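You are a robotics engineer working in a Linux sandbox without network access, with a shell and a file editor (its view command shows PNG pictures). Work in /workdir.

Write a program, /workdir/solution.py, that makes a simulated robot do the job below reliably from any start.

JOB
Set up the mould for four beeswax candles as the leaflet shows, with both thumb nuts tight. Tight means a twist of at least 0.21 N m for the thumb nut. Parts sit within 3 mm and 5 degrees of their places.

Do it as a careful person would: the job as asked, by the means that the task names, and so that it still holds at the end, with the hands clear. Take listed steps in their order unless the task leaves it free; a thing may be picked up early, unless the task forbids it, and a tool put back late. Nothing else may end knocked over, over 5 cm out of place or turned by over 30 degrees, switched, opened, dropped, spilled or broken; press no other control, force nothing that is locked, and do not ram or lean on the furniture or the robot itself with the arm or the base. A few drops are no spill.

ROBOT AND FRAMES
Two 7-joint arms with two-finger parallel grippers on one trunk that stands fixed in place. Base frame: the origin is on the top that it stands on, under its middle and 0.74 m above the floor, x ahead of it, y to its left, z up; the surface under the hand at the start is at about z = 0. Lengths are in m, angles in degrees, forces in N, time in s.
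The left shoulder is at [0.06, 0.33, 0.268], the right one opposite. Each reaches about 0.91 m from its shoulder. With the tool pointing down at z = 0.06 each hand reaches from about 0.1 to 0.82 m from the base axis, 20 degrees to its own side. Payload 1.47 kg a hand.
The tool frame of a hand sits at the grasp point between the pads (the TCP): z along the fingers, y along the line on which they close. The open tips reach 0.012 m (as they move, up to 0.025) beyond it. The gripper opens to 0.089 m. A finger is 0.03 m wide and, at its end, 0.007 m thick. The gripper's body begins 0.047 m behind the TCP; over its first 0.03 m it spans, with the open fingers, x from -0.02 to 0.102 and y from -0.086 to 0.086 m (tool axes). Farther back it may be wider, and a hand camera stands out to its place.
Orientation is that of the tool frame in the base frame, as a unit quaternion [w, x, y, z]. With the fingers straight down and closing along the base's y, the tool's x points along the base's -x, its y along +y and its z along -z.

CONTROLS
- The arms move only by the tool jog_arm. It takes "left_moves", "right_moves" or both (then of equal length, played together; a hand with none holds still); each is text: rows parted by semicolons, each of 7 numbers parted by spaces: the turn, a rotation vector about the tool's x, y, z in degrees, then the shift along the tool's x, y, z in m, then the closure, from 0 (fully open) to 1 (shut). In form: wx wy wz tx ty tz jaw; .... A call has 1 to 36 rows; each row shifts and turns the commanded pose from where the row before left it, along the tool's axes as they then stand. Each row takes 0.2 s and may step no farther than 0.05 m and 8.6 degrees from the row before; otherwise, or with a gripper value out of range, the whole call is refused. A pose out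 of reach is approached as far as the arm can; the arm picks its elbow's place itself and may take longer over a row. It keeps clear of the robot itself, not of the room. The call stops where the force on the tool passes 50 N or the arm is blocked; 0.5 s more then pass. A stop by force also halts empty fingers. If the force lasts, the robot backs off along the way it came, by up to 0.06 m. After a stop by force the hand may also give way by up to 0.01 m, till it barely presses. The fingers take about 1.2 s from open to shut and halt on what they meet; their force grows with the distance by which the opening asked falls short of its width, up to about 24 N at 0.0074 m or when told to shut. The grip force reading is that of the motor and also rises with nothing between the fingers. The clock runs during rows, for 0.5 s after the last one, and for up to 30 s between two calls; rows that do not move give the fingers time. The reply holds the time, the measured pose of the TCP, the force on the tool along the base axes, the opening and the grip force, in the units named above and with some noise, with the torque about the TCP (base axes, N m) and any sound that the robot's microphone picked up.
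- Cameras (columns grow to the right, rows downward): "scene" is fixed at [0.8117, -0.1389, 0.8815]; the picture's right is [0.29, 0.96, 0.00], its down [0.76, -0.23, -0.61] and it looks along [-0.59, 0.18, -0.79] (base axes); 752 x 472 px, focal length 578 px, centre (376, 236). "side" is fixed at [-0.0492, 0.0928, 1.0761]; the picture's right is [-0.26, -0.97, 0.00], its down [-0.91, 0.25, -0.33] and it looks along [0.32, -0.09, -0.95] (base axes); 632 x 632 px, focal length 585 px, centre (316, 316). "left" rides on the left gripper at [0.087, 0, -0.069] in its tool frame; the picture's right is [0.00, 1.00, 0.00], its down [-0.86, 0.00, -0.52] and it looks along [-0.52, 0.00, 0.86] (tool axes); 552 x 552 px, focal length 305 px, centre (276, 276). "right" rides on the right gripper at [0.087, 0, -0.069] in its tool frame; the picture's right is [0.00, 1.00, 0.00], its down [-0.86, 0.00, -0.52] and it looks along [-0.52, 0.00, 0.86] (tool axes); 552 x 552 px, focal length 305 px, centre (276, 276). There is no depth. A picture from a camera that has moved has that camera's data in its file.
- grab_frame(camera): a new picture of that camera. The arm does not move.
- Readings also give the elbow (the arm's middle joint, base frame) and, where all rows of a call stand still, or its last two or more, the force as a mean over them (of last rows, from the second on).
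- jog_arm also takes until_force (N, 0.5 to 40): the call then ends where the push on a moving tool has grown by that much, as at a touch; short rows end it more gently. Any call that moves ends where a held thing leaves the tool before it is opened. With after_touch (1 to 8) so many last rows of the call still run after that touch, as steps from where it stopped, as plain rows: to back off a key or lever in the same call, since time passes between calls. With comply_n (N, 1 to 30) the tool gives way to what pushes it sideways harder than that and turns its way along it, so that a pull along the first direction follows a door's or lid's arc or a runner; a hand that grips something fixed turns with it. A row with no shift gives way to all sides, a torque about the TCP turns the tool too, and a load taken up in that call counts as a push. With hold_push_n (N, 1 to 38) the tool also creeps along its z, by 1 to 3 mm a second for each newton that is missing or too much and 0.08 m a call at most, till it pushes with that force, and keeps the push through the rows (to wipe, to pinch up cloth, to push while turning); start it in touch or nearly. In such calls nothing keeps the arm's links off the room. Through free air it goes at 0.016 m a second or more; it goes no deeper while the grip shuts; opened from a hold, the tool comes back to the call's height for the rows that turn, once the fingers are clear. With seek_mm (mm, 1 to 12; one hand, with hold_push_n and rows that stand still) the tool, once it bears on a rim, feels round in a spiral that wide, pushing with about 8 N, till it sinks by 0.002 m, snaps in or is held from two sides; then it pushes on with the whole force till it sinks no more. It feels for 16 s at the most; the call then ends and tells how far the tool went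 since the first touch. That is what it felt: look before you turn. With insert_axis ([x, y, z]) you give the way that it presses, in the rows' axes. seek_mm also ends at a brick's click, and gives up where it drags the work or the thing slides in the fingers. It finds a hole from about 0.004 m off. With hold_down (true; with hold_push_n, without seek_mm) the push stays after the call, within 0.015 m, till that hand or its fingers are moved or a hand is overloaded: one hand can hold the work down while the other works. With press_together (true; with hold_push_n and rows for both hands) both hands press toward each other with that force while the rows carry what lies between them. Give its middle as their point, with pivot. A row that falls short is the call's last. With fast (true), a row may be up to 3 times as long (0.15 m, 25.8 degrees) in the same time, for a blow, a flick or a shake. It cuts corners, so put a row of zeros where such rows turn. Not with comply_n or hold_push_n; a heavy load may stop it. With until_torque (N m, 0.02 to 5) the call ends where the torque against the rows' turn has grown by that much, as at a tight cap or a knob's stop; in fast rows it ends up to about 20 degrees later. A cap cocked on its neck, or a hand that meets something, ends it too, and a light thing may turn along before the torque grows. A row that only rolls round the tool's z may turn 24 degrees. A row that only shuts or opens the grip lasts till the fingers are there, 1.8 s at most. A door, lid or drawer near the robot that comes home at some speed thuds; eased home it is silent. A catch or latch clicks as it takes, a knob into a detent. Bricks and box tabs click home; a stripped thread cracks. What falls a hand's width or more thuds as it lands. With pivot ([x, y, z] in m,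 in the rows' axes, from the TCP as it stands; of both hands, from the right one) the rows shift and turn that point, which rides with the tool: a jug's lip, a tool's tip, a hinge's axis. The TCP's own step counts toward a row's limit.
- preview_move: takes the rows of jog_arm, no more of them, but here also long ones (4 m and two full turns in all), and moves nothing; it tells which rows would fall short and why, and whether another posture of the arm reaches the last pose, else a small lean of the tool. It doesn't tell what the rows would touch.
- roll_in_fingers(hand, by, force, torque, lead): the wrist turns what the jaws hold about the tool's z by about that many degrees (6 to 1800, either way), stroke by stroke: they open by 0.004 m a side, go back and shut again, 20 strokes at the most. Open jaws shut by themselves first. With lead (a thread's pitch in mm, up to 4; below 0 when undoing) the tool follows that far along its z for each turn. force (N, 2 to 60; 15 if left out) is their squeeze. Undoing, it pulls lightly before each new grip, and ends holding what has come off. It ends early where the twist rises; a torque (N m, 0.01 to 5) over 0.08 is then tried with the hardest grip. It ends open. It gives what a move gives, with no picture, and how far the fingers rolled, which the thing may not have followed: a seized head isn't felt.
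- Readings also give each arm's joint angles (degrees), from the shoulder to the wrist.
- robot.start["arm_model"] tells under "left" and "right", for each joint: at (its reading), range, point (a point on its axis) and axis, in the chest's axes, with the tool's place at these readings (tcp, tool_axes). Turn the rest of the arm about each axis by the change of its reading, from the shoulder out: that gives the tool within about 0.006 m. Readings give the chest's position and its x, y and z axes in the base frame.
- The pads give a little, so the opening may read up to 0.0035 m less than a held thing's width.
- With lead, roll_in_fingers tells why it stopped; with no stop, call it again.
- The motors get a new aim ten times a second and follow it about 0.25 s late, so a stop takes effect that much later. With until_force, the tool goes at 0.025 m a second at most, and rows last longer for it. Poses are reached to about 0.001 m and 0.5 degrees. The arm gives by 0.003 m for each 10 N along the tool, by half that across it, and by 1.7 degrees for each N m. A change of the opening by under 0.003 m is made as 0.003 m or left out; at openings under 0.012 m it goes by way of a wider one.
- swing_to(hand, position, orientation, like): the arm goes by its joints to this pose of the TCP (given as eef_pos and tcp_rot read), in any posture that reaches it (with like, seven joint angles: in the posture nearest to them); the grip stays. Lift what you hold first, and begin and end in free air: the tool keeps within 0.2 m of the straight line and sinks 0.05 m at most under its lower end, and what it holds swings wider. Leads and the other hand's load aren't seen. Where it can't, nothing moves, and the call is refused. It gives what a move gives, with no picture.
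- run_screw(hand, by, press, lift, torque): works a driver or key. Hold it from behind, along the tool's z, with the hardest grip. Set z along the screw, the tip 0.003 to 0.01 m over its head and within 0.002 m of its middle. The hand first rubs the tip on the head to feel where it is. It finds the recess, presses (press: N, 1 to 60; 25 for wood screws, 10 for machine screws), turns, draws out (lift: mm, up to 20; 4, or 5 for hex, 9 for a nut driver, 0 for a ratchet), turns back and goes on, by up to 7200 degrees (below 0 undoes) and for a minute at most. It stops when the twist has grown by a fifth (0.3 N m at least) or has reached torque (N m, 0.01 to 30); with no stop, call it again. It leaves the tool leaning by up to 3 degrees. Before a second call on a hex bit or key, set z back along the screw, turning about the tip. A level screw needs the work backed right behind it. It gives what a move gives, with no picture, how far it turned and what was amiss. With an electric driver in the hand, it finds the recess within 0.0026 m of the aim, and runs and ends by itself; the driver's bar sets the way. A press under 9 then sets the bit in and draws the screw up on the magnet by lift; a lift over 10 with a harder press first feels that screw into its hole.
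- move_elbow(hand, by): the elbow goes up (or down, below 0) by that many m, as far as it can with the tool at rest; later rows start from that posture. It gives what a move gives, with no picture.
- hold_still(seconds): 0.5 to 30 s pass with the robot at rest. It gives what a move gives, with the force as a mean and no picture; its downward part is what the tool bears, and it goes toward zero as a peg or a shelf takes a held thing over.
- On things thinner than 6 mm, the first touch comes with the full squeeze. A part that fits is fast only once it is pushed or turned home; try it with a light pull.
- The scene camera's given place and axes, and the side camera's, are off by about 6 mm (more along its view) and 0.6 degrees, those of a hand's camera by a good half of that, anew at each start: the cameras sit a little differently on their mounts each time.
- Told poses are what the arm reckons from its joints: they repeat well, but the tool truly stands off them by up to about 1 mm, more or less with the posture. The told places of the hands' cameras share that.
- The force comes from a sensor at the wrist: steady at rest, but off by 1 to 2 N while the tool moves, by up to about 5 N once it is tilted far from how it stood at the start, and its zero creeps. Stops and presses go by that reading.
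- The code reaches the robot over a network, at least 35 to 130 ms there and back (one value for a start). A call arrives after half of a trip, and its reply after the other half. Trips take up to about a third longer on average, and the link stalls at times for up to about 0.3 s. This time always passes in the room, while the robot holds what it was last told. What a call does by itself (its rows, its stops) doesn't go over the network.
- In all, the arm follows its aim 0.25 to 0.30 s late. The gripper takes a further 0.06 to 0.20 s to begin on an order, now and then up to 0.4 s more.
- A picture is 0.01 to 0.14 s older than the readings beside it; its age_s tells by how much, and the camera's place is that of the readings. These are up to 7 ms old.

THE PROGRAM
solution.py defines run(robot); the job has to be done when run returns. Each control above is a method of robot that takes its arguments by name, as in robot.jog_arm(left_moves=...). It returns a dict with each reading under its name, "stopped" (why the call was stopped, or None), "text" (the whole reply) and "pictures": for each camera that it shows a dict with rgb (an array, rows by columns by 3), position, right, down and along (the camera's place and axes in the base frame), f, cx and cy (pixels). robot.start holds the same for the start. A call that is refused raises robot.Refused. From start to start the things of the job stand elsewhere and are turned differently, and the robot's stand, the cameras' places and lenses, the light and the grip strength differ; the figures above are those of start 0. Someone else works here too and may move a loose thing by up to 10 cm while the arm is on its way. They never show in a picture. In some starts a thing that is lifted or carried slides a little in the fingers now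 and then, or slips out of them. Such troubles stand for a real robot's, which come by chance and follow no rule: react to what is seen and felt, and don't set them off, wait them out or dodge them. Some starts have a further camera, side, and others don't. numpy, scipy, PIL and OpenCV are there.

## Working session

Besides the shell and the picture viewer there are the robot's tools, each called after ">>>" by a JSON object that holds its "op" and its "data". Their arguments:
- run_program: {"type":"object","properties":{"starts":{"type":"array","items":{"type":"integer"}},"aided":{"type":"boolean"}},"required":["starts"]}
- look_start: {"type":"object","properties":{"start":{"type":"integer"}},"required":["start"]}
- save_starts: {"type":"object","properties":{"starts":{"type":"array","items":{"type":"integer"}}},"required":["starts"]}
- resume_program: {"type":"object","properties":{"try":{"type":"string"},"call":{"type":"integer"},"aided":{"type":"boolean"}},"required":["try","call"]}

Start 0 reads:
t: 0.0
left_eef_pos: [0.4022, 0.229, 0.278]
left_tcp_rot: [0.0, 0.0, 1.0, 0.0]
left_contact_force: [0.0, 0.0, 0.0]
left_ft_torque: [0.0, 0.0, 0.0]
left_grip_width: 0.0888
left_grip_force: 0.0
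left_joint angles: [36.8, -24.8, -17.2, 131.6, -7.5, 72.4, -156.6]
left_elbow: [0.0078, 0.389, 0.5551]
right_eef_pos: [0.3619, -0.1503, 0.3677]
right_tcp_rot: [0.0, 0.001, 1.0, 0.0]
right_contact_force: [0.0, 0.0, 0.0]
right_ft_torque: [0.0, 0.0, 0.0]
right_grip_width: 0.0888
right_grip_force: 0.1
right_joint angles: [56.9, -25.8, -19.6, 117.1, -8.4, 87.5, -140.5]
right_elbow: [0.0291, -0.4093, 0.5529]
chest position: [-0.0, 0.0001, 0.2679]
chest axes: [[1.0, -0.0004, 0.0], [0.0004, 1.0, 0.0], [0.0, 0.0, 1.0]]
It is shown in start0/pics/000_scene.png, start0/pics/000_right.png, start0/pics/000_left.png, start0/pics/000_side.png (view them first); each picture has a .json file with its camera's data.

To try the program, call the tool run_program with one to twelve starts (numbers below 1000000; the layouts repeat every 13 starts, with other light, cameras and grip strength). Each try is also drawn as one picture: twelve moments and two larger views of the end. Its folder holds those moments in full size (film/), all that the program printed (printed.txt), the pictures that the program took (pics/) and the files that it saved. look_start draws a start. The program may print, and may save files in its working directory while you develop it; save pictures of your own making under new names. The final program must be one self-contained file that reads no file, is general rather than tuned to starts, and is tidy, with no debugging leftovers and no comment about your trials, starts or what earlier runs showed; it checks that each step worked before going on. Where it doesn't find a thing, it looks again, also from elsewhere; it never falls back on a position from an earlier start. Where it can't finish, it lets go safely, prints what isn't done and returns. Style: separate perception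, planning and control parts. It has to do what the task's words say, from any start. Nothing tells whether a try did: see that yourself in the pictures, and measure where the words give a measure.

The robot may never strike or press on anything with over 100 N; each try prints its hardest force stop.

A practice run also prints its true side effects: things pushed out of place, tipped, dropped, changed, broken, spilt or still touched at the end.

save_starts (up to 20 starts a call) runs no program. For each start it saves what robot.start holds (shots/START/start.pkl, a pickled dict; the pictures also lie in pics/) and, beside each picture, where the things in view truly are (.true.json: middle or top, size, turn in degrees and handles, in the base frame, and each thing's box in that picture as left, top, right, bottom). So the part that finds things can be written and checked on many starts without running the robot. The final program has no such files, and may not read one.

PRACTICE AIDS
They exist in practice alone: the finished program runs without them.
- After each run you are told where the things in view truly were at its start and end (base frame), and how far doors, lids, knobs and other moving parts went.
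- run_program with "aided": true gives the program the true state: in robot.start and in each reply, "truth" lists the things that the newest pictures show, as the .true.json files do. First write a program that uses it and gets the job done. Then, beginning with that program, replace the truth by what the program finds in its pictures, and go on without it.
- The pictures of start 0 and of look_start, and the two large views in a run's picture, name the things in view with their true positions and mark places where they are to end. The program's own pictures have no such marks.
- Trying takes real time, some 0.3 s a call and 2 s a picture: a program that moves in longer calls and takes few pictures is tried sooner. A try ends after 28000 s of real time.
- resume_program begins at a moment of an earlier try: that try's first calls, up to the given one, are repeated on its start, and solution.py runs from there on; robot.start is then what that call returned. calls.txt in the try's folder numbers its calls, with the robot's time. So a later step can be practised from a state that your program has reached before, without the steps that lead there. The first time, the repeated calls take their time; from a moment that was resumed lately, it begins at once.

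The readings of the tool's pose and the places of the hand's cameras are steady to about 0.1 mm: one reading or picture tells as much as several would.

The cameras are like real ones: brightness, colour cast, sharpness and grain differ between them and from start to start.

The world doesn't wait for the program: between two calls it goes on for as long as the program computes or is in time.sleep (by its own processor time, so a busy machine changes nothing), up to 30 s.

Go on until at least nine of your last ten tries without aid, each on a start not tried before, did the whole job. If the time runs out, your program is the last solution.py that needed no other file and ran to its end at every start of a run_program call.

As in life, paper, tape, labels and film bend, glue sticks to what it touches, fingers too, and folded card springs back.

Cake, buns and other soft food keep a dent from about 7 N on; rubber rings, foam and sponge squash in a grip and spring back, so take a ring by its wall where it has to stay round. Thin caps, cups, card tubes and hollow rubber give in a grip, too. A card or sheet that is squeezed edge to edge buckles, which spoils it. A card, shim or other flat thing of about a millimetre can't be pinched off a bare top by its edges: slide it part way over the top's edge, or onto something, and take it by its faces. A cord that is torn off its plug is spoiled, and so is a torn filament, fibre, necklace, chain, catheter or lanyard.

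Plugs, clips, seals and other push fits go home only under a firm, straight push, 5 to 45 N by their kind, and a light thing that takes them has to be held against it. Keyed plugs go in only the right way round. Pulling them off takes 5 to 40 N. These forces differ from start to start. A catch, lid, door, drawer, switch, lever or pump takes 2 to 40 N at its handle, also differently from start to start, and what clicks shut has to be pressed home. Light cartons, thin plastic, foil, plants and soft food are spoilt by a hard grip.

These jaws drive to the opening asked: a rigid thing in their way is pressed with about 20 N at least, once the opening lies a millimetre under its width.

```bash
cd /workdir; ls -laR . | head -50; cat start0/pics/*.json; nproc; free -g; python3 -V
```

```text
.:
total 16
drwxr-xr-x  4 agent agent 4096 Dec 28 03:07 .
drwxr-xr-x 22 root  root  4096 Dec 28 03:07 ..
drwxr-xr-x  2 agent agent 4096 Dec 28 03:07 pics
drwxr-xr-x  3 agent agent 4096 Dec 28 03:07 start0

./pics:
total 8
drwxr-xr-x 2 agent agent 4096 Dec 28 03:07 .
drwxr-xr-x 4 agent agent 4096 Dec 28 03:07 ..

./start0:
total 12
drwxr-xr-x 3 agent agent 4096 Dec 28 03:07 .
drwxr-xr-x 4 agent agent 4096 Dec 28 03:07 ..
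drwxr-xr-x 2 agent agent 4096 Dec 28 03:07 pics

./start0/pics:
total 1904
drwxr-xr-x 2 agent agent   4096 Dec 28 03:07 .
drwxr-xr-x 3 agent agent   4096 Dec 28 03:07 ..
-rw-r--r-- 1 agent agent    195 Jan  1  1970 000_left.json
-rw-r--r-- 1 agent agent 423042 Jan  1  1970 000_left.png
-rw-r--r-- 1 agent agent    194 Jan  1  1970 000_right.json
-rw-r--r-- 1 agent agent 378399 Jan  1  1970 000_right.png
-rw-r--r-- 1 agent agent    194 Jan  1  1970 000_scene.json
-rw-r--r-- 1 agent agent 572730 Jan  1  1970 000_scene.png
-rw-r--r-- 1 agent agent    199 Jan  1  1970 000_side.json
-rw-r--r-- 1 agent agent 542279 Jan  1  1970 000_side.png
{"position": [0.3153, 0.2285, 0.3475], "right": [0.0024, 1.0, 0.0004], "down": [0.8566, -0.0022, 0.5161], "along": [0.5161, -0.001, -0.8566], "f": 305.0, "cx": 276.0, "cy": 276.0, "age_s": 0.014}{"position": [0.2749, -0.1503, 0.4368], "right": [0.0034, 1.0, 0.0004], "down": [0.8566, -0.003, 0.516], "along": [0.516, -0.0014, -0.8566], "f": 305.0, "cx": 276.0, "cy": 276.0, "age_s": 0.024}{"position": [0.8117, -0.1389, 0.8815], "right": [0.29, 0.957, 0.0], "down": [0.7561, -0.2291, -0.613], "along": [-0.5867, 0.1778, -0.7901], "f": 578.4, "cx": 376.0, "cy": 236.0, "age_s": 0.038}{"position": [-0.0492, 0.0928, 1.0761], "right": [-0.2604, -0.9655, 0.0], "down": [-0.9125, 0.2461, -0.3267], "along": [0.3154, -0.0851, -0.9451], "f": 585.1, "cx": 316.0, "cy": 316.0, "age_s": 0.02}2
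               total        used        free      shared  buff/cache   available
Mem:               3           0           3           0           0           3
Swap:              0           0           0
Python 3.13.15
```

View /workdir/start0/pics/000_scene.png

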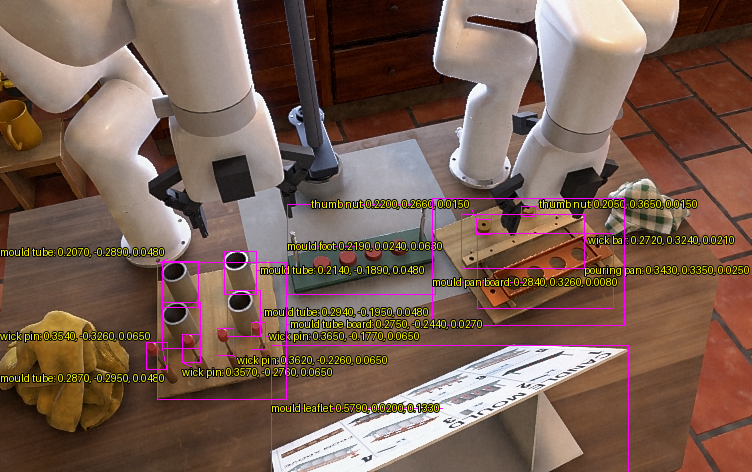

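View /workdir/start0/pics/000_right.png

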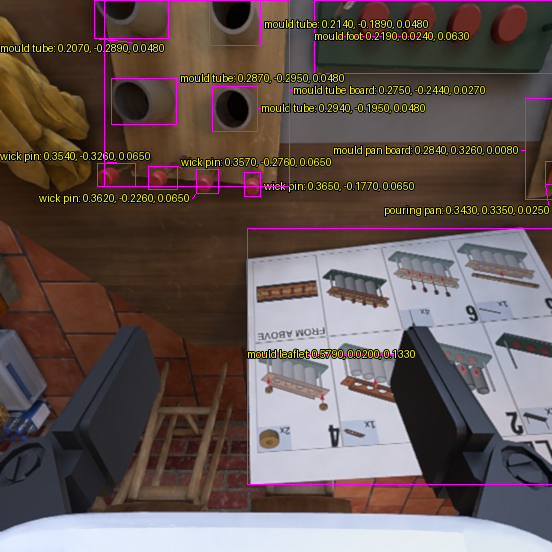

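View /workdir/start0/pics/000_left.png

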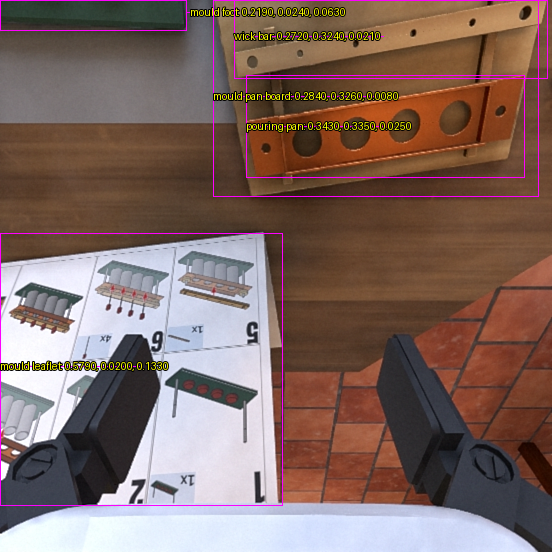

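View /workdir/start0/pics/000_side.png

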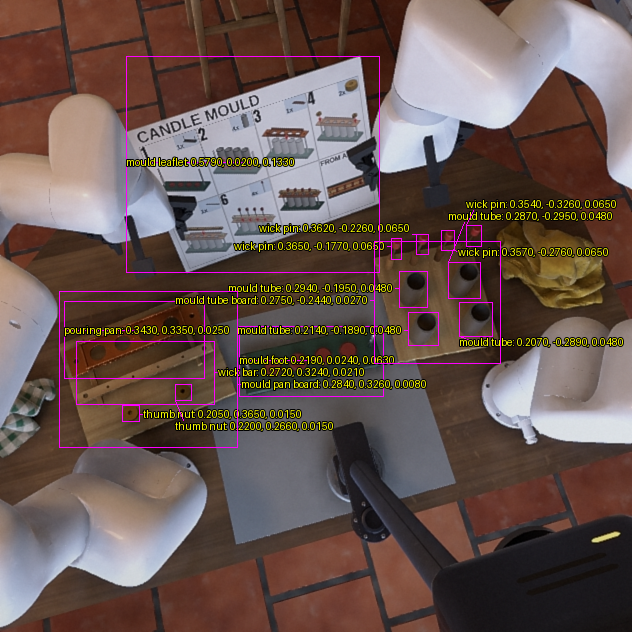

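>>> {"op": "save_starts", "data": {"starts": [0,1,2,3,4,5,6,7,8,9,10,11,12,13,14,15,16,17,18,19]}}

```text
shots/0: start.pkl, pics/000_scene.true.json, pics/000_right.true.json, pics/000_left.true.json, pics/000_side.true.json
shots/1: start.pkl, pics/000_scene.true.json, pics/000_right.true.json, pics/000_left.true.json, pics/000_side.true.json
shots/2: start.pkl, pics/000_scene.true.json, pics/000_right.true.json, pics/000_left.true.json, pics/000_side.true.json
shots/3: start.pkl, pics/000_scene.true.json, pics/000_right.true.json, pics/000_left.true.json, pics/000_side.true.json
shots/4: start.pkl, pics/000_scene.true.json, pics/000_right.true.json, pics/000_left.true.json, pics/000_side.true.json
shots/5: start.pkl, pics/000_scene.true.json, pics/000_right.true.json, pics/000_left.true.json, pics/000_side.true.json
shots/6: start.pkl, pics/000_scene.true.json, pics/000_right.true.json, pics/000_left.true.json, pics/000_side.true.json
shots/7: start.pkl, pics/000_scene.true.json, pics/000_right.true.json, pics/000_left.true.json, pics/000_side.true.json
shots/8: start.pkl, pics/000_scene.true.json, pics/000_right.true.json, pics/000_left.true.json, pics/000_side.true.json
shots/9: start.pkl, pics/000_scene.true.json, pics/000_right.true.json, pics/000_left.true.json, pics/000_side.true.json
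shots/10: start.pkl, pics/000_scene.true.json, pics/000_right.true.json, pics/000_left.true.json, pics/000_side.true.json
shots/11: start.pkl, pics/000_scene.true.json, pics/000_right.true.json, pics/000_left.true.json, pics/000_side.true.json
shots/12: start.pkl, pics/000_scene.true.json, pics/000_right.true.json, pics/000_left.true.json, pics/000_side.true.json
shots/13: start.pkl, pics/000_scene.true.json, pics/000_right.true.json, pics/000_left.true.json, pics/000_side.true.json
shots/14: start.pkl, pics/000_scene.true.json, pics/000_right.true.json, pics/000_left.true.json, pics/000_side.true.json
shots/15: start.pkl, pics/000_scene.true.json, pics/000_right.true.json, pics/000_left.true.json, pics/000_side.true.json
shots/16: start.pkl, pics/000_scene.true.json, pics/000_right.true.json, pics/000_left.true.json, pics/000_side.true.json
shots/17: start.pkl, pics/000_scene.true.json, pics/000_right.true.json, pics/000_left.true.json, pics/000_side.true.json
shots/18: start.pkl, pics/000_scene.true.json, pics/000_right.true.json, pics/000_left.true.json, pics/000_side.true.json
shots/19: start.pkl, pics/000_scene.true.json, pics/000_right.true.json, pics/000_left.true.json, pics/000_side.true.json
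```

```bash
cd /workdir; ls -R shots/0; cat shots/0/pics/000_scene.true.json; echo; python3 -c "
import pickle
s=pickle.load(open('shots/0/start.pkl','rb'))
for k,v in s.items():
    if k=='pictures':
        for c,p in v.items(): print(c,{kk:(vv if kk!='rgb' else vv.shape) for kk,vv in p.items()})
    else: print(k,repr(v))
"; pip list 2>/dev/null
```

```text
shots/0:
pics
start.pkl

shots/0/pics:
000_left.json
000_left.png
000_left.true.json
000_right.json
000_right.png
000_right.true.json
000_scene.json
000_scene.png
000_scene.true.json
000_side.json
000_side.png
000_side.true.json
{"time_s": 0.0, "things": [{"name": "mould foot", "centre": [0.219, 0.024, 0.063], "size": [0.26, 0.08, 0.126], "yaw": -92.0, "tilt": 0, "foot_top_z": [0.0, 0.126], "box": [287, 204, 435, 294]}, {"name": "mould tube", "centre": [0.214, -0.189, 0.048], "size": [0.04, 0.04, 0.08], "yaw": -94.0, "tilt": 0, "foot_top_z": [0.008, 0.088], "box": [224, 251, 256, 294]}, {"name": "wick pin", "centre": [0.365, -0.177, 0.065], "size": [0.015, 0.015, 0.114], "yaw": -94.0, "tilt": 1, "foot_top_z": [0.008, 0.123], "box": [251, 322, 265, 349]}, {"name": "mould tube", "centre": [0.207, -0.289, 0.048], "size": [0.04, 0.04, 0.08], "yaw": -94.0, "tilt": 0, "foot_top_z": [0.008, 0.088], "box": [162, 261, 198, 307]}, {"name": "wick pin", "centre": [0.362, -0.226, 0.065], "size": [0.015, 0.015, 0.114], "yaw": -94.0, "tilt": 1, "foot_top_z": [0.008, 0.123], "box": [217, 328, 233, 355]}, {"name": "mould tube", "centre": [0.294, -0.195, 0.048], "size": [0.04, 0.04, 0.08], "yaw": -94.0, "tilt": 0, "foot_top_z": [0.008, 0.088], "box": [227, 290, 260, 336]}, {"name": "wick pin", "centre": [0.357, -0.276, 0.065], "size": [0.015, 0.015, 0.114], "yaw": -94.0, "tilt": 1, "foot_top_z": [0.008, 0.123], "box": [182, 334, 200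, 362]}, {"name": "mould tube", "centre": [0.287, -0.295, 0.048], "size": [0.04, 0.04, 0.08], "yaw": -94.0, "tilt": 0, "foot_top_z": [0.008, 0.088], "box": [162, 302, 200, 348]}, {"name": "wick pin", "centre": [0.354, -0.326, 0.065], "size": [0.015, 0.015, 0.114], "yaw": -94.0, "tilt": 1, "foot_top_z": [0.008, 0.123], "box": [146, 342, 167, 369]}, {"name": "pouring pan", "centre": [0.343, 0.335, 0.025], "size": [0.258, 0.054, 0.017], "yaw": -82.0, "tilt": 0, "foot_top_z": [0.016, 0.033], "box": [477, 233, 613, 308]}, {"name": "wick bar", "centre": [0.272, 0.324, 0.021], "size": [0.258, 0.018, 0.01], "yaw": -82.0, "tilt": 0, "foot_top_z": [0.016, 0.026], "box": [461, 214, 584, 268]}, {"name": "thumb nut", "centre": [0.205, 0.365, 0.015], "size": [0.028, 0.028, 0.014], "yaw": -82.0, "tilt": 0, "foot_top_z": [0.008, 0.022], "box": [521, 206, 535, 216]}, {"name": "thumb nut", "centre": [0.22, 0.266, 0.015], "size": [0.028, 0.028, 0.014], "yaw": -82.0, "tilt": 0, "foot_top_z": [0.008, 0.022], "box": [476, 219, 491, 234]}, {"name": "mould pan board", "centre": [0.284, 0.326, 0.008], "size": [0.28, 0.22, 0.016], "yaw": -82.0, "tilt": 0, "foot_top_z": [0.0, 0.016], "box": [432, 198, 624, 325]}, {"name": "mould leaflet", "centre": [0.579, 0.02, 0.133], "size": [0.42, 0.193, 0.265], "yaw": -83.0, "tilt": 0, "foot_top_z": [0.0, 0.265], "box": [271, 345, 628, 472]}, {"name": "mould tube board", "centre": [0.275, -0.244, 0.027], "size": [0.2, 0.22, 0.053], "yaw": -94.0, "tilt": 0, "foot_top_z": [0.0, 0.053], "box": [157, 262, 286, 399]}]}
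stopped None
text 't: 0.0\nleft_eef_pos: [0.4022, 0.229, 0.278]\nleft_tcp_rot: [0.0, 0.0, 1.0, 0.0]\nleft_contact_force: [0.0, 0.0, 0.0]\nleft_ft_torque: [0.0, 0.0, 0.0]\nleft_grip_width: 0.0888\nleft_grip_force: 0.0\nleft_joint angles: [36.8, -24.8, -17.2, 131.6, -7.5, 72.4, -156.6]\nleft_elbow: [0.0078, 0.389, 0.5551]\nright_eef_pos: [0.3619, -0.1503, 0.3677]\nright_tcp_rot: [0.0, 0.001, 1.0, 0.0]\nright_contact_force: [0.0, 0.0, 0.0]\nright_ft_torque: [0.0, 0.0, 0.0]\nright_grip_width: 0.0888\nright_grip_force: 0.1\nright_joint angles: [56.9, -25.8, -19.6, 117.1, -8.4, 87.5, -140.5]\nright_elbow: [0.0291, -0.4093, 0.5529]\nchest position: [-0.0, 0.0001, 0.2679]\nchest axes: [[1.0, -0.0004, 0.0], [0.0004, 1.0, 0.0], [0.0, 0.0, 1.0]]'
t 0.0
left_eef_pos [0.4022, 0.229, 0.278]
left_tcp_rot [0.0, 0.0, 1.0, 0.0]
left_contact_force [0.0, 0.0, 0.0]
left_ft_torque [0.0, 0.0, 0.0]
left_grip_width 0.0888
left_grip_force 0.0
left_joint angles [36.8, -24.8, -17.2, 131.6, -7.5, 72.4, -156.6]
left_elbow [0.0078, 0.389, 0.5551]
right_eef_pos [0.3619, -0.1503, 0.3677]
right_tcp_rot [0.0, 0.001, 1.0, 0.0]
right_contact_force [0.0, 0.0, 0.0]
right_ft_torque [0.0, 0.0, 0.0]
right_grip_width 0.0888
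right_grip_force 0.1
right_joint angles [56.9, -25.8, -19.6, 117.1, -8.4, 87.5, -140.5]
right_elbow [0.0291, -0.4093, 0.5529]
chest position [-0.0, 0.0001, 0.2679]
chest axes [[1.0, -0.0004, 0.0], [0.0004, 1.0, 0.0], [0.0, 0.0, 1.0]]
scene {'position': array([ 0.8117, -0.1389,  0.8815]), 'right': array([0.29 , 0.957, 0.   ]), 'down': array([ 0.7561, -0.2291, -0.613 ]), 'along': array([-0.5867,  0.1778, -0.7901]), 'f': 578.4, 'cx': 376.0, 'cy': 236.0, 'age_s': 0.038, 'rgb': (472, 752, 3)}
right {'position': array([ 0.2749, -0.1503,  0.4368]), 'right': array([3.4e-03, 1.0e+00, 4.0e-04]), 'down': array([ 0.8566, -0.003 ,  0.516 ]), 'along': array([ 0.516 , -0.0014, -0.8566]), 'f': 305.0, 'cx': 276.0, 'cy': 276.0, 'age_s': 0.024, 'rgb': (552, 552, 3)}
left {'position': array([0.3153, 0.2285, 0.3475]), 'right': array([2.4e-03, 1.0e+00, 4.0e-04]), 'down': array([ 0.8566, -0.0022,  0.5161]), 'along': array([ 0.5161, -0.001 , -0.8566]), 'f': 305.0, 'cx': 276.0, 'cy': 276.0, 'age_s': 0.014, 'rgb': (552, 552, 3)}
side {'position': array([-0.0492,  0.0928,  1.0761]), 'right': array([-0.2604, -0.9655,  0.    ]), 'down': array([-0.9125,  0.2461, -0.3267]), 'along': array([ 0.3154, -0.0851, -0.9451]), 'f': 585.1, 'cx': 316.0, 'cy': 316.0, 'age_s': 0.02, 'rgb': (632, 632, 3)}
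arm_model {'left': {'at': [36.85, -24.8, -17.25, 131.55, -7.49, 72.4, -156.64], 'range': [[-175.0, 175.0], [-116.0, 118.0], [-175.0, 175.0], [-3.0, 181.0], [-175.0, 175.0], [-95.0, 178.0], [-175.0, 175.0]], 'point': [[0.06, 0.33, 0.0], [0.06, 0.33, 0.0], [-0.0384, 0.4037, 0.266], [0.0074, 0.3889, 0.287], [0.3324, 0.2593, 0.2568], [0.3324, 0.2593, 0.2568], [0.4021, 0.2292, 0.1598]], 'axis': [[0.0, 0.0, -1.0], [0.5997, 0.8002, 0.0], [0.3357, -0.2516, -0.9077], [0.3573, 0.9257, -0.1244], [-0.8749, 0.3784, 0.3023], [0.3969, 0.9179, -0.0002], [-0.0001, 0.0002, 1.0]], 'slides': [False, False, False, False, False, False, False], 'tcp': [0.4022, 0.2291, 0.01], 'tool_axes': [[-1.0, 0.0004, -0.0001], [0.0004, 1.0, -0.0002], [0.0001, -0.0002, -1.0]]}, 'right': {'at': [56.88, -25.85, -19.61, 117.1, -8.42, 87.47, -140.47], 'range': [[-175.0, 175.0], [-116.0, 118.0], [-175.0, 175.0], [-3.0, 181.0], [-175.0, 175.0], [-95.0, 178.0], [-175.0, 175.0]], 'point': [[0.06, -0.33, 0.0], [0.06, -0.33, 0.0], [-0.0098, -0.437, 0.2637], [0.0293, -0.4093, 0.2853], [0.3032, -0.1984, 0.3467], [0.3032, -0.1984, 0.3467], [0.3619, -0.1501, 0.2497]], 'axis': [[0.0, 0.0, 1.0], [-0.8375, 0.5465, 0.0], [-0.2382, -0.3651, 0.9], [-0.6239, 0.7677, 0.1463], [0.7712, 0.6351, -0.0443], [-0.6357, 0.7719, 0.0], [-0.0002, -0.0001, -1.0]], 'slides': [False, False, False, False, False, False, False], 'tcp': [0.3619, -0.1501, 0.0999], 'tool_axes': [[-1.0, 0.001, 0.0002], [0.001, 1.0, -0.0001], [-0.0002, -0.0001, -1.0]]}}
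```

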